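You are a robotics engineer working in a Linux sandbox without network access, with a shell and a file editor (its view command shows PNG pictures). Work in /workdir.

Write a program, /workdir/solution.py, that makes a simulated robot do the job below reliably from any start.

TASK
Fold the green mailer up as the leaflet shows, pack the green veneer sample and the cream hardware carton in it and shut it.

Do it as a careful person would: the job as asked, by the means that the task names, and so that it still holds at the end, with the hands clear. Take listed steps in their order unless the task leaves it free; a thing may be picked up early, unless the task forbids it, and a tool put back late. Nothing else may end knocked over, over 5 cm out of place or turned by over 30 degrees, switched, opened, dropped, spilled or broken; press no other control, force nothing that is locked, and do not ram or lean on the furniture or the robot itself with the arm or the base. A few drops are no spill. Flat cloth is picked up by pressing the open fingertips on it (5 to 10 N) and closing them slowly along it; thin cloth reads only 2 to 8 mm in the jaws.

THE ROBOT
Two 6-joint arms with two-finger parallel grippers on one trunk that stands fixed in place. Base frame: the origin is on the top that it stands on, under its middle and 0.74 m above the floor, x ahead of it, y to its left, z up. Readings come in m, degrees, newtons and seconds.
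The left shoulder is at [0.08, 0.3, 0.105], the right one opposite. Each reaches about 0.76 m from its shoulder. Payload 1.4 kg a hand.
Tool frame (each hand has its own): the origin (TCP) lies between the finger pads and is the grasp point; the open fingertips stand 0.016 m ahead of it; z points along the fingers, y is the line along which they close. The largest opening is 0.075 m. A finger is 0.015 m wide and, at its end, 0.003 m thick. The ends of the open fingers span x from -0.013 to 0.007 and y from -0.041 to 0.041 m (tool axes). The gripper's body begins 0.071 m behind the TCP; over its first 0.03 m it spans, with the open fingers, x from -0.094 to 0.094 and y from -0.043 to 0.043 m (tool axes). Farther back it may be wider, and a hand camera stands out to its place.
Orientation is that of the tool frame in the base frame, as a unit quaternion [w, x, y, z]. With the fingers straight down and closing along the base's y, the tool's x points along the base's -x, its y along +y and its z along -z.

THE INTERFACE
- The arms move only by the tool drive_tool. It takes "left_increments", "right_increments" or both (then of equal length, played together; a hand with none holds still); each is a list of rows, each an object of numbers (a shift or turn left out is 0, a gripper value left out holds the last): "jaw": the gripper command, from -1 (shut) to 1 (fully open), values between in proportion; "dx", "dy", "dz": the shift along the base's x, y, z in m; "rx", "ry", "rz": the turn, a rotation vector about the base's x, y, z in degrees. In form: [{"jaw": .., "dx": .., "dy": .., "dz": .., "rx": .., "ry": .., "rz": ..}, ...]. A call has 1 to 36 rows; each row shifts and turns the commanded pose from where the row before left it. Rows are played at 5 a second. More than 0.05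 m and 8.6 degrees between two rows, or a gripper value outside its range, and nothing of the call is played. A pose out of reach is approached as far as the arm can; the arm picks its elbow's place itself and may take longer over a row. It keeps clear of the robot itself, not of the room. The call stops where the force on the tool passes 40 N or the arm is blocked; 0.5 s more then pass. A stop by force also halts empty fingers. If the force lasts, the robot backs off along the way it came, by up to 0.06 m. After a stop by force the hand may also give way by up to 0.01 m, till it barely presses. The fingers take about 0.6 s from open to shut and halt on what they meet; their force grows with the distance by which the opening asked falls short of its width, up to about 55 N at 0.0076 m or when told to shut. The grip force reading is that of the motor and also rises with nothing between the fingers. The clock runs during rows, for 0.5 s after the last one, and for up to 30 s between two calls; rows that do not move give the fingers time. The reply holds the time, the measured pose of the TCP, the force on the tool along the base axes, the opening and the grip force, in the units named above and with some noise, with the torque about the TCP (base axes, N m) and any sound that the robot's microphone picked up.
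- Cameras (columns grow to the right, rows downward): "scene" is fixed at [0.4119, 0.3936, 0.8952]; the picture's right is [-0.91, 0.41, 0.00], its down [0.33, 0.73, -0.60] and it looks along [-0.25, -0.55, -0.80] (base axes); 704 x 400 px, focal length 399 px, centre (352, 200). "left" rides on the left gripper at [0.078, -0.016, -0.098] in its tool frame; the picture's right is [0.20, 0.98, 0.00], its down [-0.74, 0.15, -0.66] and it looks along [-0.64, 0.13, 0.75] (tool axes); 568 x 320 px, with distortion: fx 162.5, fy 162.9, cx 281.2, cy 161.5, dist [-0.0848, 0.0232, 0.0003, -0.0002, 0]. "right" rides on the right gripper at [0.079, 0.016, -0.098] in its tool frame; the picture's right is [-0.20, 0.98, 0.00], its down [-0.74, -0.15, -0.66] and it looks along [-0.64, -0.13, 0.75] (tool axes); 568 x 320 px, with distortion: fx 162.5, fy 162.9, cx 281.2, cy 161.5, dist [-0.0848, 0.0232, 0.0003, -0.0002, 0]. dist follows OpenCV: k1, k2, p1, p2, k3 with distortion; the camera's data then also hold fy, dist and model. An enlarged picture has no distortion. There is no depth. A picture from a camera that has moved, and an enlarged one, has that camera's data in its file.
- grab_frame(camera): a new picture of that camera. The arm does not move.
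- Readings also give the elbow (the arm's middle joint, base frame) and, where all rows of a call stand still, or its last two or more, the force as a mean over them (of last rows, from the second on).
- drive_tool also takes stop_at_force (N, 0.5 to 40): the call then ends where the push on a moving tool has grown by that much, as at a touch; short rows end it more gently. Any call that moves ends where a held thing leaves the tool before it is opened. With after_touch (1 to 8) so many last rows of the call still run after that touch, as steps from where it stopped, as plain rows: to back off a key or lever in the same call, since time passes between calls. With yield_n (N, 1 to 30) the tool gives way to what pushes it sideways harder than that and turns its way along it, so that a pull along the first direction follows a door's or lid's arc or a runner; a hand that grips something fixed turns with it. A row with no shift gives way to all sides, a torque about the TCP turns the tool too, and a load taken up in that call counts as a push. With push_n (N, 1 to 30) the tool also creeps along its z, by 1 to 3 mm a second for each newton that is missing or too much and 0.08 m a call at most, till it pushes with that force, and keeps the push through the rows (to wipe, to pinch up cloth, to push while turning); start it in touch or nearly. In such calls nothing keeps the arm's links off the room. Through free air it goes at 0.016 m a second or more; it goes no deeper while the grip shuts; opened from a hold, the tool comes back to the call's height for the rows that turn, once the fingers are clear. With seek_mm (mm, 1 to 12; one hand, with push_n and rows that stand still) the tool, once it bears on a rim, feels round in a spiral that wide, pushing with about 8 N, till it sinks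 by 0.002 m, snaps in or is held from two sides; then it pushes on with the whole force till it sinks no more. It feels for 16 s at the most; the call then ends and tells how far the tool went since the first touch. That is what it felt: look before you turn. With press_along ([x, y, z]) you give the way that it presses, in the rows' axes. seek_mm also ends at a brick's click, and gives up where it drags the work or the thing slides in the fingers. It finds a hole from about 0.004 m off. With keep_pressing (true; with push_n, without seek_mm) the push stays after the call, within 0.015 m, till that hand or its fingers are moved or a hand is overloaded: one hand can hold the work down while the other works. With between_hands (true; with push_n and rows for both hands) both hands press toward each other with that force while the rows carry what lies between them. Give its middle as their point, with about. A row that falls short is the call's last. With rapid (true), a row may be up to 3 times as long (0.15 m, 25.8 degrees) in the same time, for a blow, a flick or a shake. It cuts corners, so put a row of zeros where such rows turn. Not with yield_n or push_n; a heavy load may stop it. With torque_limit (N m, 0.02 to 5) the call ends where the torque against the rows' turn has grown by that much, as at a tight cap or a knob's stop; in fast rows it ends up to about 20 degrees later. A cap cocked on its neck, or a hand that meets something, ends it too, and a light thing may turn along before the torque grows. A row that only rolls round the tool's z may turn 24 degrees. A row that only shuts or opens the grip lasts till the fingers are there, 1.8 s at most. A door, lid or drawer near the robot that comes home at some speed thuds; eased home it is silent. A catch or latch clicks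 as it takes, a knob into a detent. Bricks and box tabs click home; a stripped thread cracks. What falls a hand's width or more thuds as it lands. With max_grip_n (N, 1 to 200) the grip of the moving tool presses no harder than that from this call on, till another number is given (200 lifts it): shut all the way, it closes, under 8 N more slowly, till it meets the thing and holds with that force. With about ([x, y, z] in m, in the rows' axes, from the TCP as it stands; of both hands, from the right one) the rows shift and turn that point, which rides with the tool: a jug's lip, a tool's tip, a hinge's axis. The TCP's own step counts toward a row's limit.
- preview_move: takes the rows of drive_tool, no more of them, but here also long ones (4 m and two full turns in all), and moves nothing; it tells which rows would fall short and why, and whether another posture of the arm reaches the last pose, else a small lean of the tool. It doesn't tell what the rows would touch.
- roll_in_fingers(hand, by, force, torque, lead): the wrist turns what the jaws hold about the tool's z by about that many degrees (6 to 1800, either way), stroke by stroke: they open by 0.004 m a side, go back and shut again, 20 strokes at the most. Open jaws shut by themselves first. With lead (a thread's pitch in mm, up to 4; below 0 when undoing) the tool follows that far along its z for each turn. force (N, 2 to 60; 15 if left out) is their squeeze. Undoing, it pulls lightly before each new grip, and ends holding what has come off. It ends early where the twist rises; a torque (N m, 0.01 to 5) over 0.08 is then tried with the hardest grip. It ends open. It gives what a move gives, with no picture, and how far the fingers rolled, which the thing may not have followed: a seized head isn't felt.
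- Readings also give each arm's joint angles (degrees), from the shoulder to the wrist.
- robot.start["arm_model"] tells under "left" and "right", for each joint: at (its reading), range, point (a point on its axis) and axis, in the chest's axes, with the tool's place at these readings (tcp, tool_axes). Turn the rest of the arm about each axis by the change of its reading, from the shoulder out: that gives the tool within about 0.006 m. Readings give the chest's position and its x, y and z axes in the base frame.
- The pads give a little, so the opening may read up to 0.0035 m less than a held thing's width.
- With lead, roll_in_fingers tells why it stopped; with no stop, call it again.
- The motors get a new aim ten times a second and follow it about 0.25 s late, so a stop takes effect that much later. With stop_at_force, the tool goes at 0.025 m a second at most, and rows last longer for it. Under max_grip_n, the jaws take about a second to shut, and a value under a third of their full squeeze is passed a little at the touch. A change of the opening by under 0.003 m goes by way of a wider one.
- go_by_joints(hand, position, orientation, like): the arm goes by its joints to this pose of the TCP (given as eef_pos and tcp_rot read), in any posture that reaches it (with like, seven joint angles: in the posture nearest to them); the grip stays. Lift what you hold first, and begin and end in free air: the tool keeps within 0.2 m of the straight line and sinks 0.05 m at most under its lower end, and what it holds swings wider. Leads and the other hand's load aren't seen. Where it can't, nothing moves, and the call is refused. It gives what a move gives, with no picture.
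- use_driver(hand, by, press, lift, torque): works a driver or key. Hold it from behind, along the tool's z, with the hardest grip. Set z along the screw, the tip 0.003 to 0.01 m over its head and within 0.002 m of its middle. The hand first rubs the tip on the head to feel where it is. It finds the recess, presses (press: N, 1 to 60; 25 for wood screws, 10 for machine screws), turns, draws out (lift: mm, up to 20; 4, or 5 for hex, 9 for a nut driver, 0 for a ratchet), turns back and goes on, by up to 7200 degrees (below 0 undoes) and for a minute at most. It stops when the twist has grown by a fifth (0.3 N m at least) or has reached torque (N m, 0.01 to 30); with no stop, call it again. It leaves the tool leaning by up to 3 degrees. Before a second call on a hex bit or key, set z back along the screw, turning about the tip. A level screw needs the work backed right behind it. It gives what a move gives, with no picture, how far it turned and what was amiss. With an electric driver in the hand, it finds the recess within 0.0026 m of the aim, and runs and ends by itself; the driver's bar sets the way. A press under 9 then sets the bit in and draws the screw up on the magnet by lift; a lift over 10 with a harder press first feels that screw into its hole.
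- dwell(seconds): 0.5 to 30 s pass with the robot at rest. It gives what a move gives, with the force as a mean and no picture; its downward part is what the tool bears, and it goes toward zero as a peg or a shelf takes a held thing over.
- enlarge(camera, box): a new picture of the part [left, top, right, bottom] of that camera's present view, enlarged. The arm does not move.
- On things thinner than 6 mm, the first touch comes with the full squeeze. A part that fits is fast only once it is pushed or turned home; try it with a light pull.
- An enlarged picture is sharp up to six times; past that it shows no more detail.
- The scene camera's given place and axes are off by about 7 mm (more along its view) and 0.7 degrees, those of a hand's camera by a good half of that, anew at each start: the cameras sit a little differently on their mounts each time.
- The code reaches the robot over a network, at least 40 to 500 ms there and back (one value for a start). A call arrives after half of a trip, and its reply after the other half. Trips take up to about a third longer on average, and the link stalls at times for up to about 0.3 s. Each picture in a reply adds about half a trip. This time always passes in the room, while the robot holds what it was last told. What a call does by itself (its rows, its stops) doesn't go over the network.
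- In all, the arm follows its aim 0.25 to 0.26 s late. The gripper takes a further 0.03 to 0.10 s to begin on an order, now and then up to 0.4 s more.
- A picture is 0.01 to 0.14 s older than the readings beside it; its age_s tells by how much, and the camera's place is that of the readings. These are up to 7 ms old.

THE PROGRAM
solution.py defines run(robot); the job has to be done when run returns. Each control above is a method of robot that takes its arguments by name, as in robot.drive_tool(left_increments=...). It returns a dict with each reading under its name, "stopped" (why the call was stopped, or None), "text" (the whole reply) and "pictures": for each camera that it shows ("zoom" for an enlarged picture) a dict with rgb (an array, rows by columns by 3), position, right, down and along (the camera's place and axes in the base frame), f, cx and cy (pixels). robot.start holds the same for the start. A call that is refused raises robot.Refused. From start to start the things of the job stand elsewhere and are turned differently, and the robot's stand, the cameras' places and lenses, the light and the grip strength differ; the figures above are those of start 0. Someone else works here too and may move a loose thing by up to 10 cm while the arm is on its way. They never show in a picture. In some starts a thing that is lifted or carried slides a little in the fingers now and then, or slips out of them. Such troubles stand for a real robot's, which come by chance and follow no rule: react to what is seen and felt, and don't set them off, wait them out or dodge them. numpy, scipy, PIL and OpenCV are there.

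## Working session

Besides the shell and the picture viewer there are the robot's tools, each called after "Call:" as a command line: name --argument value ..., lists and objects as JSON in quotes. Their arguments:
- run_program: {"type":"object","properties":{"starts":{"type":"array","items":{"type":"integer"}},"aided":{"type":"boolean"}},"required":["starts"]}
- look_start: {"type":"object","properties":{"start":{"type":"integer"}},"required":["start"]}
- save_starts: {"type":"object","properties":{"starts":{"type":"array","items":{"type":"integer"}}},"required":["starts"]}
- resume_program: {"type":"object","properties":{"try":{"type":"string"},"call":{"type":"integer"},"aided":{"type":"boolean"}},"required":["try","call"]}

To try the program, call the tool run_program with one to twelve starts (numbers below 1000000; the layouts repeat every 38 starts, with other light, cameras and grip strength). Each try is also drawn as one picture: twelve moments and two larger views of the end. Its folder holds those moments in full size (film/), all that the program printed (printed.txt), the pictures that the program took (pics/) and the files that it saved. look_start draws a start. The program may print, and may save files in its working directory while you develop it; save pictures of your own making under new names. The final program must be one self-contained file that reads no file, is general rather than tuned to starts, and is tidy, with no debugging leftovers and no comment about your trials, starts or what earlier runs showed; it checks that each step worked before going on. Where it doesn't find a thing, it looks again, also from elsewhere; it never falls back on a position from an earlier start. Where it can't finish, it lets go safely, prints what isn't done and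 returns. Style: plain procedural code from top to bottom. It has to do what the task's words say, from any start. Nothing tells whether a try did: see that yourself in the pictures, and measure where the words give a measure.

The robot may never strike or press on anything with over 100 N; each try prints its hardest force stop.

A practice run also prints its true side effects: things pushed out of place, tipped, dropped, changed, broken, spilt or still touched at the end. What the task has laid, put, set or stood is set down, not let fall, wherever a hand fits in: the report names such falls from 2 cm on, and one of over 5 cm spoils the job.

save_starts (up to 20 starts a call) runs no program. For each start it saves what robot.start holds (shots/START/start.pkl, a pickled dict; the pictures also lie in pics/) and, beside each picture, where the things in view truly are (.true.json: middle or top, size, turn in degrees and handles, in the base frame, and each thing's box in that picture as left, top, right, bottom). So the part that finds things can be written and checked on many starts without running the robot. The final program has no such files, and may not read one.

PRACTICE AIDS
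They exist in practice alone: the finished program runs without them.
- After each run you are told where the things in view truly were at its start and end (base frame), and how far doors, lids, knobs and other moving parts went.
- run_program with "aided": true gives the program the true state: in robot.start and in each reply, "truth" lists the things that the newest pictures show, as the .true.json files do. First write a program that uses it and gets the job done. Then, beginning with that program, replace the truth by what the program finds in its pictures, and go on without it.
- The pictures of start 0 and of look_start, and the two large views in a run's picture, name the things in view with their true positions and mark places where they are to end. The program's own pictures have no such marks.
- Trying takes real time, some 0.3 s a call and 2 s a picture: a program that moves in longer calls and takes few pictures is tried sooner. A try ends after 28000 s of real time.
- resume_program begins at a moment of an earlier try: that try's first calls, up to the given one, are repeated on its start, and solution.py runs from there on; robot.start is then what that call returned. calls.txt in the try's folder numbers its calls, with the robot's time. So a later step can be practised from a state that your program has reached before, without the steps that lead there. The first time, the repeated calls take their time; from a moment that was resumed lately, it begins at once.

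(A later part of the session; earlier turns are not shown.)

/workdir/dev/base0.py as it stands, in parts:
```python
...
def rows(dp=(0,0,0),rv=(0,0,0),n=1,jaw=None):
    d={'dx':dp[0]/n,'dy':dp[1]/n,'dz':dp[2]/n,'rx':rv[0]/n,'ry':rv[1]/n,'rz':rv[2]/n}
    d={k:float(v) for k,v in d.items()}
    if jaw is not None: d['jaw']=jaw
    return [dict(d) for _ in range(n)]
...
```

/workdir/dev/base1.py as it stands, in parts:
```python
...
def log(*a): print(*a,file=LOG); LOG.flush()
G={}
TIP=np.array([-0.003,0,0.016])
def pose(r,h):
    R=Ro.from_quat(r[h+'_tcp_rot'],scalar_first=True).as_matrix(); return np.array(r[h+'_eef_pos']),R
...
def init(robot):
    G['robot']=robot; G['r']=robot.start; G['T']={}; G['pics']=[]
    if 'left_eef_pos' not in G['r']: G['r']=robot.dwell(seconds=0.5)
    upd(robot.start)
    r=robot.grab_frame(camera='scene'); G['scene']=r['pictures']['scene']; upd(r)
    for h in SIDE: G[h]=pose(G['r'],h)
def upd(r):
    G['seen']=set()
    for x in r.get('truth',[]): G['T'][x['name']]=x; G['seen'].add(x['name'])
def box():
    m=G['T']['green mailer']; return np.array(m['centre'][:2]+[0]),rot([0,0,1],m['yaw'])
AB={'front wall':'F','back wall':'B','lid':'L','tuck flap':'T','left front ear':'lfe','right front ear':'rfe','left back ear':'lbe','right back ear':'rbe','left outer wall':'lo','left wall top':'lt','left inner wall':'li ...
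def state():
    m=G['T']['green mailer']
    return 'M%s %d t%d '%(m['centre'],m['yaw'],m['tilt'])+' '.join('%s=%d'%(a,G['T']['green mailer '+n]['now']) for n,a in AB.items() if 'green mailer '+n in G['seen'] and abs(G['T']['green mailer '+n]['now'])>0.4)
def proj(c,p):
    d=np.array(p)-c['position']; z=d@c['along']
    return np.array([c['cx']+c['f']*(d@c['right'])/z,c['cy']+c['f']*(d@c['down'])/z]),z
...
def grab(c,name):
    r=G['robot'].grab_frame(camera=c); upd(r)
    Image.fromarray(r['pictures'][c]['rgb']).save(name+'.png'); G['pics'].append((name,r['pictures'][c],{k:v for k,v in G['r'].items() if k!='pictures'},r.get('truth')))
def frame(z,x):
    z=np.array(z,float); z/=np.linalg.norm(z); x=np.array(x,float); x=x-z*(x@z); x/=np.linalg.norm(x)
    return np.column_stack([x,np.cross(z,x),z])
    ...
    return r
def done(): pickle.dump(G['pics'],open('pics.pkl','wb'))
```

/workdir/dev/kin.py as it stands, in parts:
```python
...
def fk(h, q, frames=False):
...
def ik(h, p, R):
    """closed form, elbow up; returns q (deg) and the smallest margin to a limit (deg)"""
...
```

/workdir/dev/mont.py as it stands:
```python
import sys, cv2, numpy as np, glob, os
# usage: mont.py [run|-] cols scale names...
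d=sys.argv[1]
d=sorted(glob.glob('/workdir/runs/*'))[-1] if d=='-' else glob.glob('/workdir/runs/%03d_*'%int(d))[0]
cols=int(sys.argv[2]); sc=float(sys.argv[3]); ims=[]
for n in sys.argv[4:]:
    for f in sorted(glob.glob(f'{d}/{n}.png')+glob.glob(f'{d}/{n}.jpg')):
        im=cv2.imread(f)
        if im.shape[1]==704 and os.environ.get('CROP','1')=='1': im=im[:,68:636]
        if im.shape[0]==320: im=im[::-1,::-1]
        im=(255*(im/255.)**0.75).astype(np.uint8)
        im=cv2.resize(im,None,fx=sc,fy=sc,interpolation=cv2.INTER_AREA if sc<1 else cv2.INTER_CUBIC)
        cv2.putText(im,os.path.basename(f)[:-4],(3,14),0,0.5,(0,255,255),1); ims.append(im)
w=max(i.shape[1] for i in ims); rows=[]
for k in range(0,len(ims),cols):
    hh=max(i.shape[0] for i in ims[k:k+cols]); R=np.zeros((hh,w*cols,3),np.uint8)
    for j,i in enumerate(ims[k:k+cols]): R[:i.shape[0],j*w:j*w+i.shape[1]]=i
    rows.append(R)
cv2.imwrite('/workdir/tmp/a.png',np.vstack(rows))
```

View /workdir/tmp/a.png

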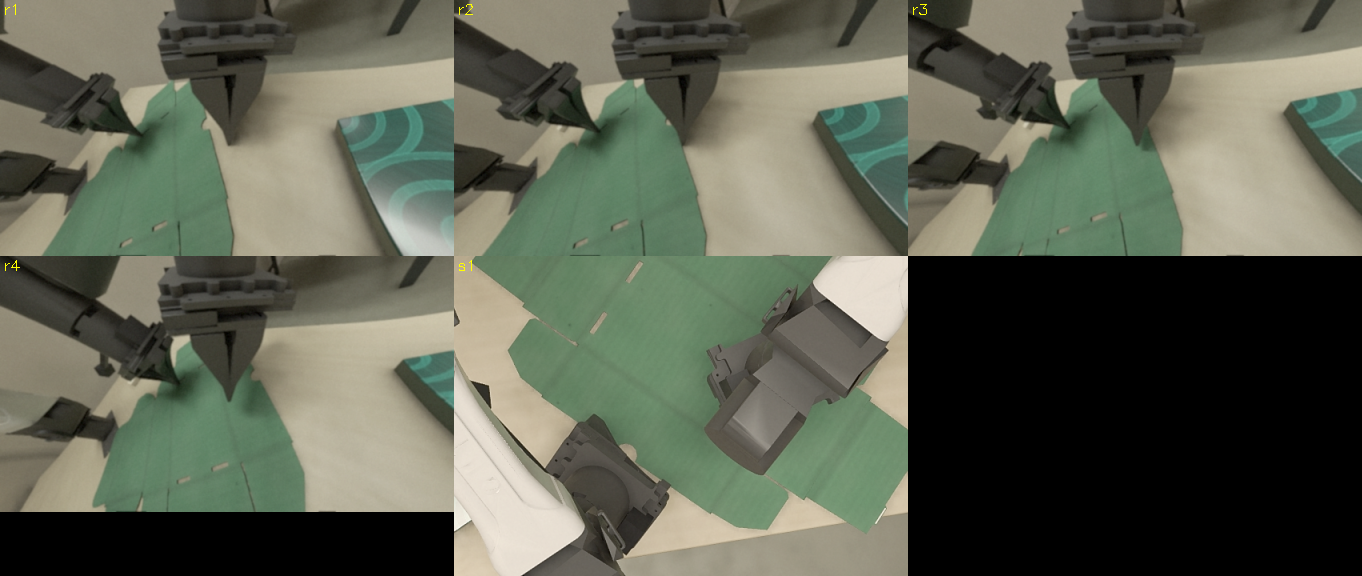

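```bash
cd /workdir && python3 - <<'E'
s=open('/workdir/dev/base1.py').read()
a=s.index('def go('); b=s.index('def done')
s=s[:a]+'''KP=np.array([80,80,80,10,10,10.])
Z=np.array([0,0,1.])
def aim(h,p,R,F,tp):
    P=p-R@tp
    if F is None or not np.any(F): return P,R
    q,m=ik(h,P,R); _,_,Fr=fk(h,q,True)
    tau=np.array([np.cross(a,p-o)@F for o,a in Fr])
    return fk(h,q+np.degrees(tau/KP))
def go(h,p=None,R=None,jaw=None,v=0.03,tag=None,hold=0,F=None,tp=None,path=None,**k):
    tp=G.get(h+'tp',TIP) if tp is None else np.array(tp); G[h+'tp']=tp
    P0,R0,F0=G.get(h+'want') or G[h]+(np.zeros(3),)
    t0=P0+R0@tp; last,lastR=G[h]; rows=[]; mm=99
    for p,R,F in path or [(p,R,F)]:
        R=R0 if R is None else R; p=t0 if p is None else np.array(p,float); F=np.zeros(3) if F is None else np.array(F,float)
        rv=Ro.from_matrix(R@R0.T).as_rotvec(degrees=True)
        n=max(1,int(np.ceil(max(np.linalg.norm(p-t0)/v,np.linalg.norm(rv)/7+np.linalg.norm(F-F0)/4))))
        for i in range(1,n+1):
            pi,Ri=aim(h,t0+(p-t0)*i/n,Ro.from_rotvec(rv*i/n,degrees=True).as_matrix()@R0,F0+(F-F0)*i/n,tp)
            d=dict(zip(('dx','dy','dz','rx','ry','rz'),map(float,np.r_[pi-last,Ro.from_matrix(Ri@lastR.T).as_rotvec(degrees=True)]))); last,lastR=pi,Ri
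            mm=min(mm,ik(h,pi,Ri)[1])
            if jaw is not None: d['jaw']=jaw
            rows.append(d)
        t0,R0,F0=p,R,F
    rows+=[{'dx':0.0}]*hold
    for i in range(0,len(rows),36):
        r=G['robot'].drive_tool(**{h+'_increments':rows[i:i+36]},**k); G['r']=r; upd(r)
        if r['stopped'] or 'out of reach' in r['text']: break
    G[h]=(last,lastR); G[h+'want']=(p-R@tp,R,F)
    extra=[l for l in r['text'].split('\\n') if not any(l.startswith(s) for s in ('time','left_','right_','chest','left joints','right joints'))]
    if r['stopped'] or 'out of reach' in r['text']: G[h]=pose(r,h); G[h+'want']=None
    c,B=G.get('B0') or box(); Pm,Rm=pose(r,h)
    if tag is not None or extra: log(tag,h[0],'%.0f'%r['time'],'cmd',np.round(1000*B.T@(p-c)).astype(int),'at',np.round(1000*B.T@(Pm+Rm@tp-c),1),'F',np.round(B.T@r.get(h+'_mean force',r[h+'_contact_force']),1),'m%.0f'%mm,state(),*extra)
    return r
def ang(a): return G['T']['green mailer '+[n for n in AB if AB[n]==a][0]]['now']
def W(*p): return G['B0'][0]+G['B0'][1]@np.array(p)
def D(*p): return G['B0'][1]@np.array(p,float)
'''+s[b:]
s=s.replace("'M%s %d t%d '%(m['centre'],m['yaw'],m['tilt'])","'M%d,%d,%d %d t%d '%(*(round(1000*x) for x in m['centre']),m['yaw'],m['tilt'])")
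open('/workdir/dev/base1.py','w').write(s)
E
cat > dev/e4.py <<'E'
def run(robot):
    init(robot); G['B0']=box()
    RL=frame(-Z+0.3*np.array([0.3,-0.95,0]),D(0,1,0))
    go('left',W(-0.03,0.04,0.10),RL,jaw=1)
    go('left',W(-0.03,0.04,0.02),frame(D(0,-0.3,-1),D(0,1,0))); go('left',W(-0.03,0.04,0.005),v=0.005); go('left',F=-15*Z,hold=2,tag='hold')
    arc=lambda a,r,dz=0:W(-0.03,-0.0565-r*np.cos(np.radians(a)),dz+r*np.sin(np.radians(a)))
    best=None
    def attempt(t,jaw,f):
        G['B0']=box(); tp=TIP if jaw<0 else TIP+[0,-0.039,0]
        RR=frame(D(0,np.sin(np.radians(t)),-np.cos(np.radians(t))),D(-1,0,0))
        go('right',W(-0.03,-0.13,0.02),RR,jaw=jaw,tp=tp)
        go('right',W(-0.03,-0.13,0.0),F=-2*Z,v=0.005,hold=2,tag=f'{t} {jaw} {f} down')
        go('right',W(-0.03,-0.118,0.0),F=D(0,f,-1),v=0.003,hold=2,tag='push')
        go('right',path=[(arc(a,0.0615),None,D(0,f,1)) for a in (3,6,9,12)],v=0.002,hold=2,tag='lift')
        return ang('F')
    for t,jaw,f in ((30,-1,8),(45,-1,5),(55,-1,5),(30,1,8),(45,1,5),(60,1,5)):
        a=attempt(t,jaw,f)
        if a>3: best=(t,jaw,f); grab('right',f'r{t}{jaw}')
        go('right',W(-0.03,-0.135,0.02),hold=2,tag='off')
    if best:
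        attempt(*best)
        go('right',arc(15,0.045),tag='in')
        go('right',arc(30,0.045),frame(D(0,0.5,-0.8),D(-1,0,0)),v=0.005,tag='30')
        for a in (10,60,10,90,20,90,110,40,130,50): go('right',arc(a,0.045),v=0.005,hold=3,tag=str(a))
        grab('right','r4')
        G['r']=robot.dwell(seconds=20); upd(G['r']); log(state())
    done()
E
cat dev/kin.py dev/base1.py dev/e4.py > solution.py
```

```text
(no output)
```

Call:
run_program --starts '[26]' --aided true

```text
start 26: the program ran to its end; ended at 66 s after 35 calls; force stops 0; side effects: sample box is still touched; picture: runs/007_start26/film.png
truly, at the start (base frame, m): green mailer middle [0.246, -0.018, 0.002], turned 49.0 degrees; green veneer sample middle [0.312, -0.277, 0.008], turned -155.0 degrees; green mailer inside top [0.243, -0.016, 0.003], turned 49.0 degrees; cream hardware carton middle [0.254, 0.339, 0.009], turned 5.0 degrees; green mailer right inner wall middle [0.373, 0.131, 0.002], turned to 0.0 degrees (shut 90.0, open 0.0); green mailer right wall top middle [0.352, 0.105, 0.002], turned to 0.0 degrees (shut 90.0, open 0.0); green mailer left front ear middle [0.233, -0.165, 0.002], turned to -0.0 degrees (shut 90.0, open 0.0); green mailer right back ear middle [0.259, 0.128, 0.002], turned to 0.0 degrees (shut 90.0, open 0.0); green mailer right outer wall middle [0.33, 0.08, 0.002], turned to -0.0 degrees (shut 90.0, open 0.0); green mailer front wall middle [0.312, -0.075, 0.002], turned to 0.0 degrees (shut 90.0, open 0.0); green mailer right lid wing middle [0.186, 0.177, 0.002], turned to 0.0 degrees (shut 90.0, open 0.0); green mailer right front ear middle [0.389, 0.017, 0.002], turned to -0.0 degrees (shut 90.0, open 0.0);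 green mailer left outer wall middle [0.162, -0.116, 0.002], turned to -0.0 degrees (shut 90.0, open 0.0); green mailer left wall top middle [0.14, -0.142, 0.002], turned to 0.0 degrees (shut 90.0, open 0.0); green mailer left inner wall middle [0.118, -0.167, 0.002], turned to 0.0 degrees (shut 90.0, open 0.0); green mailer back wall middle [0.18, 0.038, 0.002], turned to -0.0 degrees (shut 90.0, open 0.0)
truly, at the end (base frame, m): green mailer middle [0.24, -0.014, 0.002], turned 48.0 degrees; green veneer sample middle [0.312, -0.277, 0.008], turned -155.0 degrees; green mailer inside top [0.237, -0.011, 0.003], turned 48.0 degrees; cream hardware carton middle [0.254, 0.339, 0.009], turned 5.0 degrees; green mailer back wall middle [0.175, 0.044, 0.002], turned to 0.0 degrees (shut 90.0, open 0.0); green mailer front wall middle [0.305, -0.072, 0.002], turned to 0.1 degrees (shut 90.0, open 0.0); green mailer left back ear middle [0.096, -0.046, 0.002], turned to 0.2 degrees (shut 90.0, open 0.0); green mailer left front ear middle [0.224, -0.16, 0.002], turned to 0.1 degrees (shut 90.0, open 0.0); green mailer left outer wall middle [0.154, -0.11, 0.002], turned to 0.1 degrees (shut 90.0, open 0.0); green mailer lid middle [0.111, 0.101, 0.002], turned to -0.0 degrees (shut 90.0, open 0.0); green mailer right back ear middle [0.256, 0.133, 0.002], turned to 0.0 degrees (shut 90.0, open 0.0); green mailer left wall top middle [0.131, -0.135, 0.002], turned to -0.0 degrees (shut 90.0, open 0.0); green mailer right outer wall middle [0.326, 0.082, 0.002], turned to 0.1 degrees (shut 90.0, open 0.0); green mailer left lid wing middle [0.038, 0.02, 0.002], turned to 0.1 degrees (shut 90.0, open 0.0); green mailer right front ear middle [0.384, 0.018, 0.002], turned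 to 0.1 degrees (shut 90.0, open 0.0); green mailer right lid wing middle [0.184, 0.183, 0.002], turned to -0.0 degrees (shut 90.0, open 0.0)
truly, parts that move: green mailer right inner wall turns from 90 (shut) to 0 (open) degrees: 0 at the start, 0 to 0 on the way, 0 at the end; green mailer right wall top turns from 90 (shut) to 0 (open) degrees: 0 at the start, 0 to 0 on the way, 0 at the end; green mailer left front ear turns from 90 (shut) to 0 (open) degrees: -0 at the start, -0 to 0.1 on the way, 0.1 at the end; green mailer right back ear turns from 90 (shut) to 0 (open) degrees: 0 at the start, 0 to 0 on the way, 0 at the end; green mailer right outer wall turns from 90 (shut) to 0 (open) degrees: -0 at the start, -0 to 0.1 on the way, 0.1 at the end; green mailer front wall turns from 90 (shut) to 0 (open) degrees: 0 at the start, -0.1 to 0.1 on the way, 0.1 at the end; green mailer right lid wing turns from 90 (shut) to 0 (open) degrees: 0 at the start, 0 to 0 on the way, -0 at the end; green mailer right front ear turns from 90 (shut) to 0 (open) degrees: -0 at the start, -0 to 0.1 on the way, 0.1 at the end
```

```bash
cd /workdir && ./lg
```

```text
hold l 8 cmd [-30 40 5] at [-30.6 40.1 8.3] F [-1. -0.9 16.3] m47 M246,-18,2 49 t0 
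30 -1 8 down r 12 cmd [-30 -130 0] at [-27.8 -132.5 -1.] F [0.1 -0.6 3.] m16 M246,-18,2 49 t0 
push r 14 cmd [-30 -118 0] at [-29.9 -113.8 -0.1] F [0.4 -8.2 0.1] m16 M244,-17,2 49 t0 
lift r 17 cmd [-30 -117 13] at [-40.2 -80.7 26.3] F [-0. -0. -0.5] m13 M243,-16,2 49 t0 
off r 19 cmd [-30 -135 20] at [-30.8 -133.3 21.5] F [-0.9 0.7 0.3] m13 M243,-16,2 49 t0 
45 -1 5 down r 22 cmd [-30 -130 0] at [-27. -131.3 -1.7] F [0.7 -0.3 2.7] m5 M243,-16,2 49 t0 
push r 24 cmd [-30 -118 0] at [-29. -107.5 3.2] F [0.3 -2.2 0.2] m7 M243,-16,2 49 t0 
lift r 27 cmd [-30 -117 13] at [-35.2 -97.3 22.9] F [0.4 -0.1 -0.6] m4 M243,-16,2 49 t0 
off r 28 cmd [-30 -135 20] at [-29.9 -134.1 21.4] F [-0.7 0.7 0.1] m3 M243,-16,2 49 t0 
None r 29 cmd [-30 -130 20] at [-31. -131.2 18.4] F [-0. 0.8 -0.2] m-6 M243,-16,2 49 t0 right hand out of reach, approached as far as the arm can: row 2 (row 2: joint 4 at its end (1 is at the shoulder); short by 0.001 m and 4.0 degrees)
55 -1 5 down r 31 cmd [-30 -130 0] at [-27.8 -132.8 -1.6] F [-0.4 -0.2 2.6] m2 M243,-16,2 49 t0 
push r 33 cmd [-30 -118 0] at [-29.5 -111.5 1.7] F [1.1 -3.1 -0.3] m4 M243,-16,2 49 t0 
lift r 36 cmd [-30 -117 13] at [-32.7 -98.7 23.6] F [0.8 -0.5 -0.4] m1 M243,-16,2 49 t0 
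off r 37 cmd [-30 -135 20] at [-29.7 -132.3 20.1] F [-1.1 0.9 0.] m-1 M243,-16,2 49 t0 
30 1 8 down r 41 cmd [-30 -130 0] at [-28.6 -130.8 -0.6] F [-0.4 0.2 3.6] m16 M243,-16,2 49 t0 
push r 42 cmd [-30 -118 0] at [-30.2 -113.2 0.] F [0.4 -8.6 0.8] m17 M240,-14,2 48 t0 
lift r 45 cmd [-30 -117 13] at [-41.8 -78.4 20.9] F [0.1 -0.1 -0.2] m14 M240,-14,2 48 t0 
off r 47 cmd [-30 -135 20] at [-30.5 -132.2 20.7] F [-1. 0.4 -0.1] m14 M240,-14,2 48 t0 
45 1 5 down r 50 cmd [-30 -130 0] at [-27.2 -132.6 -1.6] F [0.9 -0.3 3.6] m6 M240,-14,2 48 t0 
push r 52 cmd [-30 -118 0] at [-29.9 -116.3 -0.5] F [0.5 -6.6 1.] m9 M240,-14,2 48 t0 
lift r 55 cmd [-30 -117 13] at [-36.3 -94.9 20.4] F [0.2 -0.6 -0.5] m5 M240,-14,2 48 t0 
off r 56 cmd [-30 -135 20] at [-29.8 -133.1 20.4] F [-0.3 0.3 -0.4] m4 M240,-14,2 48 t0 
None r 57 cmd [-30 -130 20] at [-31. -131.5 18.3] F [-1.2 -0.5 -0.6] m-11 M240,-14,2 48 t0 right hand out of reach, approached as far as the arm can: row 2 (row 2: joint 4 at its end (1 is at the shoulder); short by 0.004 m and 5.0 degrees)
60 1 5 down r 59 cmd [-30 -130 0] at [-26.7 -133.7 -1.9] F [0.1 -1. 2.8] m2 M240,-14,2 48 t0 
push r 61 cmd [-30 -118 0] at [-30.2 -115.3 0.1] F [0.9 -5.5 0.] m4 M240,-14,2 48 t0 
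lift r 64 cmd [-30 -117 13] at [-35.4 -96.3 21.9] F [0. -0.1 -0.4] m1 M240,-14,2 48 t0 
off r 66 cmd [-30 -135 20] at [-30.1 -133.2 20.1] F [-1.2 0.6 -0.4] m-0 M240,-14,2 48 t0 
```

```bash
cd /workdir && cat >> dev/base1.py <<'E'
def hzoom(h,name,tp=None,s=30):
    c=G.setdefault(h+'cam',G['robot'].start['pictures'].get(h) and (G['robot'].start['pictures'][h],pose(G['robot'].start,h)) or (G['robot'].grab_frame(camera=h)['pictures'][h],pose(G['r'],h)))
    uv,_=proj(c[0],c[1][0]+c[1][1]@(G[h+'tp'] if tp is None else tp))
    r=G['robot'].enlarge(camera=h,box=[int(uv[0]-s),int(uv[1]-s),int(uv[0]+s),int(uv[1]+s)]); upd(r)
    Image.fromarray(r['pictures']['zoom']['rgb'][::-1,::-1]).save(name+'.png'); G['pics'].append((name,r['pictures']['zoom'],{k:v for k,v in G['r'].items() if k!='pictures'},r.get('truth')))
E
cat > dev/e5.py <<'E'
def run(robot):
    init(robot); G['B0']=box()
    RL=frame(-Z+0.3*np.array([0.3,-0.95,0]),D(0,1,0))
    go('left',W(-0.03,0.06,0.10),RL,jaw=1)
    go('left',W(-0.03,0.06,0.02),frame(D(0,-0.5,-1),D(0,1,0))); go('left',W(-0.03,0.06,0.008),v=0.005); go('left',F=-18*Z,hold=2,tag='hold')
    arc=lambda a,r,dz=0:W(-0.03,-0.0565-r*np.cos(np.radians(a)),dz+r*np.sin(np.radians(a)))
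    def attempt(t,jaw,f):
        G['B0']=box(); tp=TIP+[0,-0.0375*(jaw+1)/2,0]
        RR=frame(D(0,np.sin(np.radians(t)),-np.cos(np.radians(t))),D(-1,0,0))
        go('right',W(-0.03,-0.128,0.02),RR,jaw=jaw,tp=tp)
        go('right',W(-0.03,-0.128,-0.001),F=-2*Z,v=0.005,hold=2,tag=f'{t} {jaw} {f} down'); hzoom('right',f'a{t}_0',s=22)
        go('right',W(-0.03,-0.118,-0.001),F=D(0,f,-2),v=0.003,hold=2,tag='push'); hzoom('right',f'a{t}_1',s=22)
        for fz in (0,1,2,3,4):
            go('right',F=D(0,f,fz),hold=2,tag=f'lift{fz}')
            if fz==1: hzoom('right',f'a{t}_2',s=22)
        return ang('F')
    for t,jaw,f in ((8,1,5),(18,1,5),(40,1,5)):
        a=attempt(t,jaw,f)
        go('right',W(-0.03,-0.135,0.02),hold=2,tag='off')
    done()
E
cat dev/kin.py dev/base1.py dev/e5.py > solution.py
```

```text
(no output)
```

Call:
run_program --starts '[26]' --aided true

```text
start 26: the program ran to its end; ended at 52 s after 41 calls; force stops 0; side effects: sample box back is still touched; picture: runs/008_start26/film.png
truly, at the start (base frame, m): green mailer middle [0.246, -0.018, 0.002], turned 49.0 degrees; green veneer sample middle [0.312, -0.277, 0.008], turned -155.0 degrees; green mailer inside top [0.243, -0.016, 0.003], turned 49.0 degrees; cream hardware carton middle [0.254, 0.339, 0.009], turned 5.0 degrees; green mailer right inner wall middle [0.373, 0.131, 0.002], turned to 0.0 degrees (shut 90.0, open 0.0); green mailer right wall top middle [0.352, 0.105, 0.002], turned to 0.0 degrees (shut 90.0, open 0.0); green mailer left front ear middle [0.233, -0.165, 0.002], turned to -0.0 degrees (shut 90.0, open 0.0); green mailer right back ear middle [0.259, 0.128, 0.002], turned to 0.0 degrees (shut 90.0, open 0.0); green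 mailer right outer wall middle [0.33, 0.08, 0.002], turned to -0.0 degrees (shut 90.0, open 0.0); green mailer front wall middle [0.312, -0.075, 0.002], turned to 0.0 degrees (shut 90.0, open 0.0); green mailer right lid wing middle [0.186, 0.177, 0.002], turned to 0.0 degrees (shut 90.0, open 0.0); green mailer right front ear middle [0.389, 0.017, 0.002], turned to -0.0 degrees (shut 90.0, open 0.0); green mailer left outer wall middle [0.162, -0.116, 0.002], turned to -0.0 degrees (shut 90.0, open 0.0); green mailer left wall top middle [0.14, -0.142, 0.002], turned to 0.0 degrees (shut 90.0, open 0.0); green mailer left inner wall middle [0.118, -0.167, 0.002], turned to 0.0 degrees (shut 90.0, open 0.0); green mailer back wall middle [0.18, 0.038, 0.002], turned to -0.0 degrees (shut 90.0, open 0.0)
truly, at the end (base frame, m): green mailer middle [0.246, -0.018, 0.002], turned 49.0 degrees; green veneer sample middle [0.312, -0.277, 0.008], turned -155.0 degrees; green mailer inside top [0.243, -0.016, 0.003], turned 49.0 degrees; cream hardware carton middle [0.254, 0.339, 0.009], turned 5.0 degrees; green mailer back wall middle [0.18, 0.038, 0.002], turned to 0.0 degrees (shut 90.0, open 0.0); green mailer front wall middle [0.312, -0.075, 0.002], turned to -0.1 degrees (shut 90.0, open 0.0); green mailer lid middle [0.115, 0.094, 0.002], turned to 0.0 degrees (shut 90.0, open 0.0); green mailer left back ear middle [0.103, -0.054, 0.002], turned to 0.1 degrees (shut 90.0, open 0.0); green mailer left front ear middle [0.233, -0.165, 0.002], turned to 0.0 degrees (shut 90.0, open 0.0); green mailer left outer wall middle [0.162, -0.116, 0.002], turned to 0.1 degrees (shut 90.0, open 0.0); green mailer left lid wing middle [0.043, 0.011, 0.002], turned to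 0.1 degrees (shut 90.0, open 0.0); green mailer right back ear middle [0.259, 0.128, 0.002], turned to 0.0 degrees (shut 90.0, open 0.0); green mailer right lid wing middle [0.185, 0.177, 0.002], turned to 0.0 degrees (shut 90.0, open 0.0); green mailer right outer wall middle [0.33, 0.08, 0.002], turned to 0.0 degrees (shut 90.0, open 0.0); green mailer left wall top middle [0.14, -0.142, 0.002], turned to -0.0 degrees (shut 90.0, open 0.0); green mailer right front ear middle [0.389, 0.017, 0.002], turned to 0.0 degrees (shut 90.0, open 0.0)
truly, parts that move: green mailer right inner wall turns from 90 (shut) to 0 (open) degrees: 0 at the start, 0 to 0 on the way, 0 at the end; green mailer right wall top turns from 90 (shut) to 0 (open) degrees: 0 at the start, 0 to 0 on the way, 0 at the end; green mailer left front ear turns from 90 (shut) to 0 (open) degrees: -0 at the start, -0 to -0 on the way, 0 at the end; green mailer right back ear turns from 90 (shut) to 0 (open) degrees: 0 at the start, 0 to 0 on the way, 0 at the end; green mailer right outer wall turns from 90 (shut) to 0 (open) degrees: -0 at the start, -0 to 0.1 on the way, 0 at the end; green mailer front wall turns from 90 (shut) to 0 (open) degrees: 0 at the start, -0.1 to 0.2 on the way, -0.1 at the end; green mailer right lid wing turns from 90 (shut) to 0 (open) degrees: 0 at the start, 0 to 0 on the way, 0 at the end; green mailer right front ear turns from 90 (shut) to 0 (open) degrees: -0 at the start, -0 to -0 on the way, 0 at the end
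```

```bash
cd /workdir && ./lg; python3 dev/mont.py - 3 0.7 'a*'
```

```text
hold l 8 cmd [-30 60 8] at [-31.6 63.2 10.3] F [1.1 -0.1 20.2] m43 M246,-18,2 49 t0 
8 1 5 down r 12 cmd [-30 -128 -1] at [-29. -128.2 2.3] F [0.7 -0.2 6.3] m28 M246,-18,2 49 t0 
push r 15 cmd [-30 -118 -1] at [-28.9 -119.2 2.3] F [0.1 -6.3 3.6] m31 M246,-18,2 49 t0 
lift0 r 16 cmd [-30 -118 -1] at [-29.3 -119.2 2.5] F [0.4 -5.1 2.] m30 M246,-18,2 49 t0 
lift1 r 18 cmd [-30 -118 -1] at [-29.1 -119.2 2.6] F [0.7 -5.4 2.2] m30 M246,-18,2 49 t0 
lift2 r 19 cmd [-30 -118 -1] at [-29.4 -119.3 2.7] F [-0.4 -4.9 0.6] m30 M246,-18,2 49 t0 
lift3 r 21 cmd [-30 -118 -1] at [-29.5 -119.3 2.8] F [-0.1 -4.8 -0.] m30 M246,-18,2 49 t0 
lift4 r 22 cmd [-30 -118 -1] at [-29.8 -119. 3.1] F [-0.9 -4.8 -1.] m29 M246,-18,2 49 t0 
off r 23 cmd [-30 -135 20] at [-30. -135. 19.1] F [-0.9 0.5 -0.2] m26 M246,-18,2 49 t0 
18 1 5 down r 26 cmd [-30 -128 -1] at [-29.1 -128.5 1.2] F [0.9 -0.6 4.1] m23 M246,-18,2 49 t0 
push r 29 cmd [-30 -118 -1] at [-28.8 -118.2 1.8] F [0.9 -6.6 4.4] m26 M246,-18,2 49 t0 
lift0 r 30 cmd [-30 -118 -1] at [-29. -118.2 1.8] F [0. -5.2 1.] m25 M246,-18,2 49 t0 
lift1 r 32 cmd [-30 -118 -1] at [-29. -118.2 1.9] F [-0.5 -5.2 -0.5] m25 M246,-18,2 49 t0 
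lift2 r 33 cmd [-30 -118 -1] at [-29. -118.1 1.9] F [0.2 -6.3 0.1] m25 M246,-18,2 49 t0 
lift3 r 35 cmd [-30 -118 -1] at [-29. -118.1 2.1] F [-0.7 -5.9 -0.8] m24 M246,-18,2 49 t0 
lift4 r 36 cmd [-30 -118 -1] at [-29.4 -118.5 2.7] F [-0.4 -6.1 -1.] m24 M246,-18,2 49 t1 B=0
off r 37 cmd [-30 -135 20] at [-30. -135. 18.6] F [-0.8 0.5 -0.4] m22 M246,-18,2 49 t0 
40 1 5 down r 41 cmd [-30 -128 -1] at [-27. -130.3 -0.4] F [1.1 -0.9 3.4] m8 M246,-18,2 49 t0 
push r 43 cmd [-30 -118 -1] at [-28.7 -116.2 0.4] F [0.8 -6.5 2.6] m11 M246,-18,2 49 t0 
lift0 r 45 cmd [-30 -118 -1] at [-28.7 -116.1 0.7] F [0.6 -6. 1.] m10 M246,-18,2 49 t0 
lift1 r 46 cmd [-30 -118 -1] at [-28.7 -116.2 0.8] F [-0.2 -5.7 -0.] m10 M246,-18,2 49 t0 
lift2 r 48 cmd [-30 -118 -1] at [-28.6 -116.2 1.8] F [0.9 -6.1 -0.4] m9 M246,-18,2 49 t0 
lift3 r 49 cmd [-30 -118 -1] at [-35.5 -96.7 11.1] F [0.6 -1.4 -0.1] m8 M246,-18,2 49 t0 
lift4 r 50 cmd [-30 -118 -1] at [-39.3 -89.6 16.4] F [-0.5 0.1 -0.3] m8 M246,-18,2 49 t0 
off r 52 cmd [-30 -135 20] at [-29.2 -133.9 22.3] F [-1. 1. 0.1] m6 M246,-18,2 49 t0 
```

View /workdir/tmp/a.png

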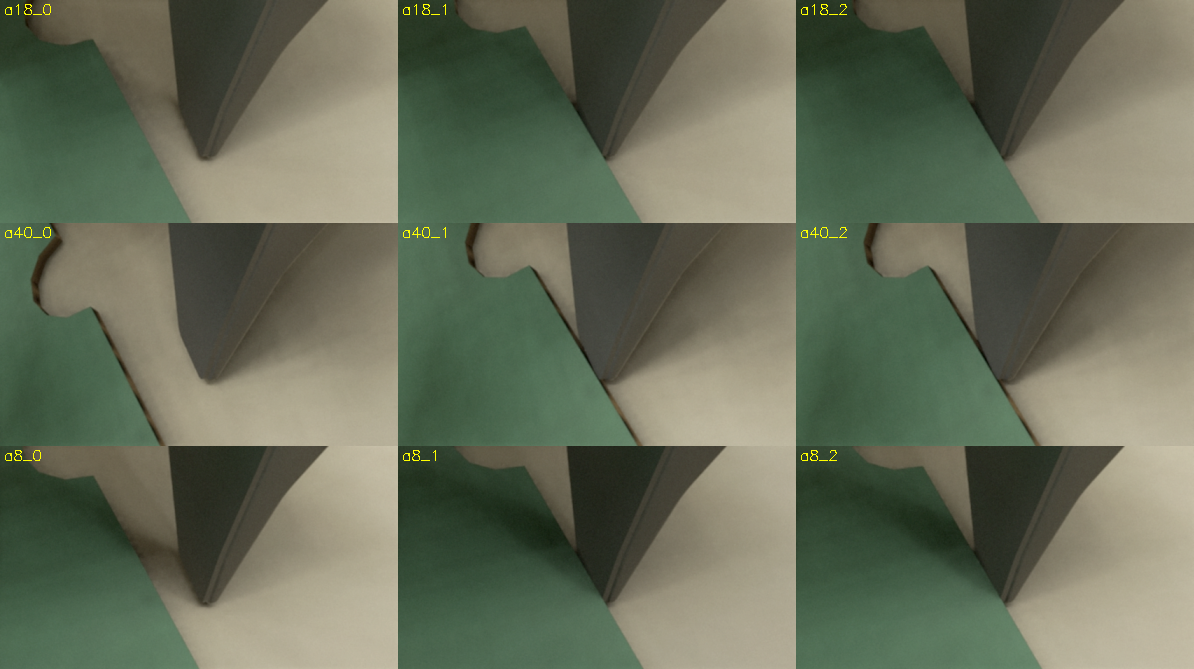

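```bash
cd /workdir && cat > dev/e6.py <<'E'
def run(robot):
    init(robot); G['B0']=box()
    RL=frame(-Z+0.3*np.array([0.3,-0.95,0]),D(0,1,0))
    go('left',W(0.01,0.03,0.10),RL,jaw=1)
    go('left',W(0.01,0.03,0.02),frame(D(0,-0.6,-1),D(0,1,0))); go('left',W(0.01,0.03,0.01),v=0.005); go('left',F=-20*Z,hold=2,tag='hold')
    arc=lambda a,r,dz=0:W(-0.03,-0.0565-r*np.cos(np.radians(a)),dz+r*np.sin(np.radians(a)))
    Rt=lambda t:frame(D(0,np.sin(np.radians(t)),-np.cos(np.radians(t))),D(-1,0,0))
    def attempt(t,jaw,f):
        G['B0']=box(); tp=TIP+[0,-0.0375*(jaw+1)/2,0]
        go('right',W(-0.03,-0.128,0.02),Rt(t),jaw=jaw,tp=tp)
        go('right',W(-0.03,-0.128,0.001),F=-2*Z,v=0.005,hold=2,tag=f'{t} {jaw} {f} down')
        go('right',W(-0.03,-0.118,0.001),F=D(0,f,-2),v=0.003,hold=2,tag='push')
        for a in (3,6,9,12,16,20):
            go('right',arc(a,0.0615,0.001),F=D(0,f,2),v=0.002,hold=2,tag=f'lift{a}')
        hzoom('right',f'a{t}_2',s=40)
        return ang('F')
    for t,jaw,f in ((12,0,7),(3,-1,7),(3,-1,11)):
        a=attempt(t,jaw,f)
        if a>3: break
        go('right',W(-0.03,-0.135,0.02),hold=2,tag='off')
    if a>3:
        go('right',arc(30,0.0615,0.001),F=D(0,f,0),v=0.002,hold=2,tag='30')
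        go('right',arc(30,0.08),hold=2,tag='off')
        go('right',arc(3,0.08),Rt(35),jaw=-1,tp=TIP,hold=2,tag='off')
        for a in (3,30,5,60,10,90,20,90,110,40,130,50): go('right',arc(a,0.045),v=0.008,hold=3,tag=str(a))
        grab('right','r4')
        G['r']=robot.dwell(seconds=20); upd(G['r']); log(state())
    done()
E
cat dev/kin.py dev/base1.py dev/e6.py > solution.py
```

```text
(no output)
```

Call:
run_program --starts '[26]' --aided true

```text
start 26: the program ran to its end; ended at 96 s after 43 calls; force stops 0; side effects: sample box is still touched; picture: runs/009_start26/film.png
truly, at the start (base frame, m): green mailer middle [0.246, -0.018, 0.002], turned 49.0 degrees; green veneer sample middle [0.312, -0.277, 0.008], turned -155.0 degrees; green mailer inside top [0.243, -0.016, 0.003], turned 49.0 degrees; cream hardware carton middle [0.254, 0.339, 0.009], turned 5.0 degrees; green mailer right inner wall middle [0.373, 0.131, 0.002], turned to 0.0 degrees (shut 90.0, open 0.0); green mailer right wall top middle [0.352, 0.105, 0.002], turned to 0.0 degrees (shut 90.0, open 0.0); green mailer left front ear middle [0.233, -0.165, 0.002], turned to -0.0 degrees (shut 90.0, open 0.0); green mailer right back ear middle [0.259, 0.128, 0.002], turned to 0.0 degrees (shut 90.0, open 0.0); green mailer right outer wall middle [0.33, 0.08, 0.002], turned to -0.0 degrees (shut 90.0, open 0.0); green mailer front wall middle [0.312, -0.075, 0.002], turned to 0.0 degrees (shut 90.0, open 0.0); green mailer right lid wing middle [0.186, 0.177, 0.002], turned to 0.0 degrees (shut 90.0, open 0.0); green mailer right front ear middle [0.389, 0.017, 0.002], turned to -0.0 degrees (shut 90.0, open 0.0); green mailer left outer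 wall middle [0.162, -0.116, 0.002], turned to -0.0 degrees (shut 90.0, open 0.0); green mailer left wall top middle [0.14, -0.142, 0.002], turned to 0.0 degrees (shut 90.0, open 0.0); green mailer left inner wall middle [0.118, -0.167, 0.002], turned to 0.0 degrees (shut 90.0, open 0.0); green mailer back wall middle [0.18, 0.038, 0.002], turned to -0.0 degrees (shut 90.0, open 0.0)
truly, at the end (base frame, m): green mailer middle [0.243, -0.017, 0.002], turned 49.0 degrees; green veneer sample middle [0.312, -0.277, 0.008], turned -155.0 degrees; green mailer inside top [0.24, -0.015, 0.003], turned 49.0 degrees; cream hardware carton middle [0.254, 0.339, 0.009], turned 5.0 degrees; green mailer back wall middle [0.178, 0.04, 0.002], turned to 0.0 degrees (shut 90.0, open 0.0); green mailer front wall middle [0.308, -0.075, 0.002], turned to -0.0 degrees (shut 90.0, open 0.0); green mailer left front ear middle [0.228, -0.164, 0.002], turned to -0.0 degrees (shut 90.0, open 0.0); green mailer right back ear middle [0.258, 0.129, 0.002], turned to 0.1 degrees (shut 90.0, open 0.0); green mailer right outer wall middle [0.329, 0.079, 0.002], turned to 0.3 degrees (shut 90.0, open 0.0); green mailer lid middle [0.114, 0.097, 0.002], turned to -0.0 degrees (shut 90.0, open 0.0); green mailer left outer wall middle [0.158, -0.114, 0.002], turned to 0.3 degrees (shut 90.0, open 0.0); green mailer right wall top middle [0.351, 0.105, 0.002], turned to -0.1 degrees (shut 90.0, open 0.0); green mailer left back ear middle [0.1, -0.051, 0.002], turned to 0.1 degrees (shut 90.0, open 0.0); green mailer right lid wing middle [0.186, 0.179, 0.002], turned to 0.0 degrees (shut 90.0, open 0.0); green mailer right front ear middle [0.387, 0.016, 0.002], turned to 0.4 degrees (shut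 90.0, open 0.0); green mailer left wall top middle [0.136, -0.139, 0.002], turned to -0.0 degrees (shut 90.0, open 0.0)
truly, parts that move: green mailer right inner wall turns from 90 (shut) to 0 (open) degrees: 0 at the start, 0 to 0 on the way, -0 at the end; green mailer right wall top turns from 90 (shut) to 0 (open) degrees: 0 at the start, -0.1 to 0 on the way, -0.1 at the end; green mailer left front ear turns from 90 (shut) to 0 (open) degrees: -0 at the start, -0 to -0 on the way, -0 at the end; green mailer right back ear turns from 90 (shut) to 0 (open) degrees: 0 at the start, 0 to 0.1 on the way, 0.1 at the end; green mailer right outer wall turns from 90 (shut) to 0 (open) degrees: -0 at the start, -0 to 0.6 on the way, 0.3 at the end; green mailer front wall turns from 90 (shut) to 0 (open) degrees: 0 at the start, 0 to 12.4 on the way, -0 at the end; green mailer right lid wing turns from 90 (shut) to 0 (open) degrees: 0 at the start, 0 to 0 on the way, 0 at the end; green mailer right front ear turns from 90 (shut) to 0 (open) degrees: -0 at the start, -0 to 0.4 on the way, 0.4 at the end
```

```bash
cd /workdir && ./lg
```

```text
hold l 8 cmd [10 30 10] at [8.8 35.6 7.] F [0.7 -0.7 19.7] m40 M246,-19,2 49 t0 
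12 0 7 down r 12 cmd [-30 -128 1] at [-30.4 -128.1 1.2] F [-0.6 0.5 3.] m26 M246,-19,2 49 t0 
push r 14 cmd [-30 -118 1] at [-30.4 -116.7 1.8] F [0.6 -8.2 5.] m27 M246,-19,2 49 t0 
lift3 r 15 cmd [-30 -118 4] at [-30.4 -116.6 4.3] F [0.5 -7.7 -1.2] m25 M246,-18,2 49 t0 F=2
lift6 r 17 cmd [-30 -118 7] at [-30.6 -116.6 5.6] F [-0.4 -6.8 -1.5] m25 M246,-18,2 49 t0 F=3
lift9 r 18 cmd [-30 -117 11] at [-38. -85.3 14.5] F [-0.5 0.2 -0.4] m24 M246,-18,2 49 t0 F=0
lift12 r 20 cmd [-30 -117 14] at [-38.8 -84.3 17.1] F [-0.1 0.1 -0.] m24 M246,-18,2 49 t0 F=0
lift16 r 22 cmd [-30 -116 18] at [-38.2 -84.1 21.5] F [-0.1 -0.2 -0.2] m23 M246,-18,2 49 t0 F=0
lift20 r 23 cmd [-30 -114 22] at [-38.9 -82.6 25.8] F [0.1 0.1 -0.6] m22 M246,-18,2 49 t0 F=0
off r 25 cmd [-30 -135 20] at [-32. -133.8 20.9] F [-1.1 0.6 0.1] m23 M246,-18,2 49 t0 F=0
3 -1 7 down r 28 cmd [-30 -128 1] at [-30. -128.2 1.5] F [-0.1 -0.7 2.9] m29 M246,-18,2 49 t0 F=0
push r 30 cmd [-30 -118 1] at [-29.6 -119.7 1.8] F [-0.5 -8.6 1.4] m30 M246,-18,2 49 t0 F=0
lift3 r 32 cmd [-30 -118 4] at [-29.9 -120. 4.] F [0.2 -7.5 -1.] m29 M246,-18,2 49 t0 F=2
lift6 r 33 cmd [-30 -118 7] at [-29.9 -119.6 6.4] F [-0.5 -7.1 -1.7] m28 M246,-18,2 49 t0 F=4
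lift9 r 34 cmd [-30 -117 11] at [-30. -119.3 8.8] F [-0.4 -7.1 -1.6] m27 M246,-18,2 49 t0 F=6
lift12 r 36 cmd [-30 -117 14] at [-30.2 -119.2 11.1] F [-1. -7.4 -2.3] m27 M245,-18,2 49 t0 F=8
lift16 r 38 cmd [-30 -116 18] at [-31. -117.8 15.1] F [-1.2 -7.9 -2.3] m26 M245,-18,3 49 t1 F=10 B=1
lift20 r 39 cmd [-30 -114 22] at [-31.6 -116.9 20.2] F [-1.1 -7.8 -2.2] m25 M244,-18,4 49 t2 F=11 B=2
30 r 42 cmd [-30 -110 32] at [-32.6 -115. 26.] F [-1.5 -8.7 -1.8] m24 M243,-18,5 48 t4 F=12 B=3 ro=0
off r 43 cmd [-30 -126 40] at [-29.6 -126.4 38.2] F [-0.6 0.1 -0.] m24 M243,-17,2 49 t0 
off r 46 cmd [-30 -136 4] at [-30.8 -136.6 4.9] F [-1.1 0.9 -0.5] m13 M243,-17,2 49 t0 
3 r 48 cmd [-30 -101 2] at [-30.2 -104.1 2.1] F [0.2 -0.5 0.4] m14 M243,-17,2 49 t0 
30 r 50 cmd [-30 -95 22] at [-32. -97.2 18.4] F [-0.1 0. -0.2] m15 M243,-17,2 49 t0 
5 r 52 cmd [-30 -101 4] at [-29.1 -101.2 6.1] F [0.3 -0.1 0.1] m16 M243,-17,2 49 t0 
60 r 54 cmd [-30 -79 39] at [-31.8 -80.6 35.8] F [0.2 -0. -0.5] m14 M243,-17,2 49 t0 
10 r 56 cmd [-30 -101 8] at [-30.9 -100. 10.2] F [-0.3 0.1 0.] m15 M243,-17,2 49 t0 
90 r 59 cmd [-30 -57 45] at [-29.4 -58.9 42.3] F [0.6 -0.5 -0.] m16 M243,-17,2 49 t0 
20 r 62 cmd [-30 -99 15] at [-31.4 -97.3 16.2] F [-0.5 0.8 0.1] m16 M243,-17,2 49 t0 
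90 r 64 cmd [-30 -57 45] at [-30.8 -58.8 42.6] F [0.3 -0.3 0.1] m16 M243,-17,2 49 t0 
110 r 66 cmd [-30 -41 42] at [-31.7 -43.6 40.5] F [0.8 -0.6 -0.1] m17 M243,-17,2 49 t0 
40 r 69 cmd [-30 -91 29] at [-30.7 -90.7 29.5] F [-1.3 0.7 -0.4] m15 M243,-17,2 49 t0 
130 r 72 cmd [-30 -28 34] at [-31.6 -29.9 33.] F [0.9 -0.6 0.2] m16 M243,-17,2 49 t0 
50 r 75 cmd [-30 -85 34] at [-30.8 -84.7 35.2] F [-0.9 0.5 -0.5] m14 M243,-17,2 49 t0 
M243,-17,2 49 t0 
```

```bash
cd /workdir && sed -i 's/W(0.01,0.03,/W(0.01,-0.005,/g; s/D(0,-0.6,-1)/D(0,-0.75,-1)/; s/((12,0,7),(3,-1,7),(3,-1,11))/((3,-1,7),(3,-1,11))/; s/(3,6,9,12,16,20)/(8,16,20,25)/' dev/e6.py && cat dev/kin.py dev/base1.py dev/e6.py > solution.py
```

```text
(no output)
```

Call:
run_program --starts '[26]' --aided true

```text
start 26: the program ran to its end; ended at 37 s after 23 calls; force stops 0; side effects: sample box is still touched; picture: runs/010_start26/film.png
truly, at the start (base frame, m): green mailer middle [0.246, -0.018, 0.002], turned 49.0 degrees; green veneer sample middle [0.312, -0.277, 0.008], turned -155.0 degrees; green mailer inside top [0.243, -0.016, 0.003], turned 49.0 degrees; cream hardware carton middle [0.254, 0.339, 0.009], turned 5.0 degrees; green mailer right inner wall middle [0.373, 0.131, 0.002], turned to 0.0 degrees (shut 90.0, open 0.0); green mailer right wall top middle [0.352, 0.105, 0.002], turned to 0.0 degrees (shut 90.0, open 0.0); green mailer left front ear middle [0.233, -0.165, 0.002], turned to -0.0 degrees (shut 90.0, open 0.0); green mailer right back ear middle [0.259, 0.128, 0.002], turned to 0.0 degrees (shut 90.0, open 0.0); green mailer right outer wall middle [0.33, 0.08, 0.002], turned to -0.0 degrees (shut 90.0, open 0.0); green mailer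 front wall middle [0.312, -0.075, 0.002], turned to 0.0 degrees (shut 90.0, open 0.0); green mailer right lid wing middle [0.186, 0.177, 0.002], turned to 0.0 degrees (shut 90.0, open 0.0); green mailer right front ear middle [0.389, 0.017, 0.002], turned to -0.0 degrees (shut 90.0, open 0.0); green mailer left outer wall middle [0.162, -0.116, 0.002], turned to -0.0 degrees (shut 90.0, open 0.0); green mailer left wall top middle [0.14, -0.142, 0.002], turned to 0.0 degrees (shut 90.0, open 0.0); green mailer left inner wall middle [0.118, -0.167, 0.002], turned to 0.0 degrees (shut 90.0, open 0.0); green mailer back wall middle [0.18, 0.038, 0.002], turned to -0.0 degrees (shut 90.0, open 0.0)
truly, at the end (base frame, m): green mailer middle [0.242, -0.015, 0.002], turned 48.0 degrees; green veneer sample middle [0.312, -0.277, 0.008], turned -155.0 degrees; green mailer inside top [0.239, -0.012, 0.003], turned 48.0 degrees; cream hardware carton middle [0.254, 0.339, 0.009], turned 5.0 degrees; green mailer front wall middle [0.307, -0.073, 0.002], turned to 0.0 degrees (shut 90.0, open 0.0); green mailer back wall middle [0.177, 0.043, 0.002], turned to 0.0 degrees (shut 90.0, open 0.0); green mailer left front ear middle [0.226, -0.161, 0.002], turned to 0.0 degrees (shut 90.0, open 0.0); green mailer right outer wall middle [0.328, 0.081, 0.002], turned to 0.5 degrees (shut 90.0, open 0.0); green mailer right back ear middle [0.258, 0.132, 0.002], turned to 0.2 degrees (shut 90.0, open 0.0); green mailer right front ear middle [0.386, 0.017, 0.002], turned to 0.4 degrees (shut 90.0, open 0.0); green mailer right wall top middle [0.351, 0.106, 0.002], turned to -0.1 degrees (shut 90.0, open 0.0); green mailer left outer wall middle [0.156, -0.111, 0.002], turned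 to 0.3 degrees (shut 90.0, open 0.0); green mailer left back ear middle [0.098, -0.047, 0.002], turned to 0.0 degrees (shut 90.0, open 0.0); green mailer lid middle [0.114, 0.1, 0.002], turned to -0.0 degrees (shut 90.0, open 0.0); green mailer right inner wall middle [0.373, 0.131, 0.002], turned to -0.0 degrees (shut 90.0, open 0.0); green mailer left wall top middle [0.133, -0.136, 0.002], turned to -0.0 degrees (shut 90.0, open 0.0)
truly, parts that move: green mailer right inner wall turns from 90 (shut) to 0 (open) degrees: 0 at the start, 0 to 0 on the way, -0 at the end; green mailer right wall top turns from 90 (shut) to 0 (open) degrees: 0 at the start, -0.1 to 0 on the way, -0.1 at the end; green mailer left front ear turns from 90 (shut) to 0 (open) degrees: -0 at the start, -0 to -0 on the way, 0 at the end; green mailer right back ear turns from 90 (shut) to 0 (open) degrees: 0 at the start, 0 to 0.2 on the way, 0.2 at the end; green mailer right outer wall turns from 90 (shut) to 0 (open) degrees: -0 at the start, -0 to 0.5 on the way, 0.5 at the end; green mailer front wall turns from 90 (shut) to 0 (open) degrees: 0 at the start, 0 to 12.3 on the way, 0 at the end; green mailer right lid wing turns from 90 (shut) to 0 (open) degrees: 0 at the start, 0 to 0 on the way, 0 at the end; green mailer right front ear turns from 90 (shut) to 0 (open) degrees: -0 at the start, -0 to 0.4 on the way, 0.4 at the end
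```

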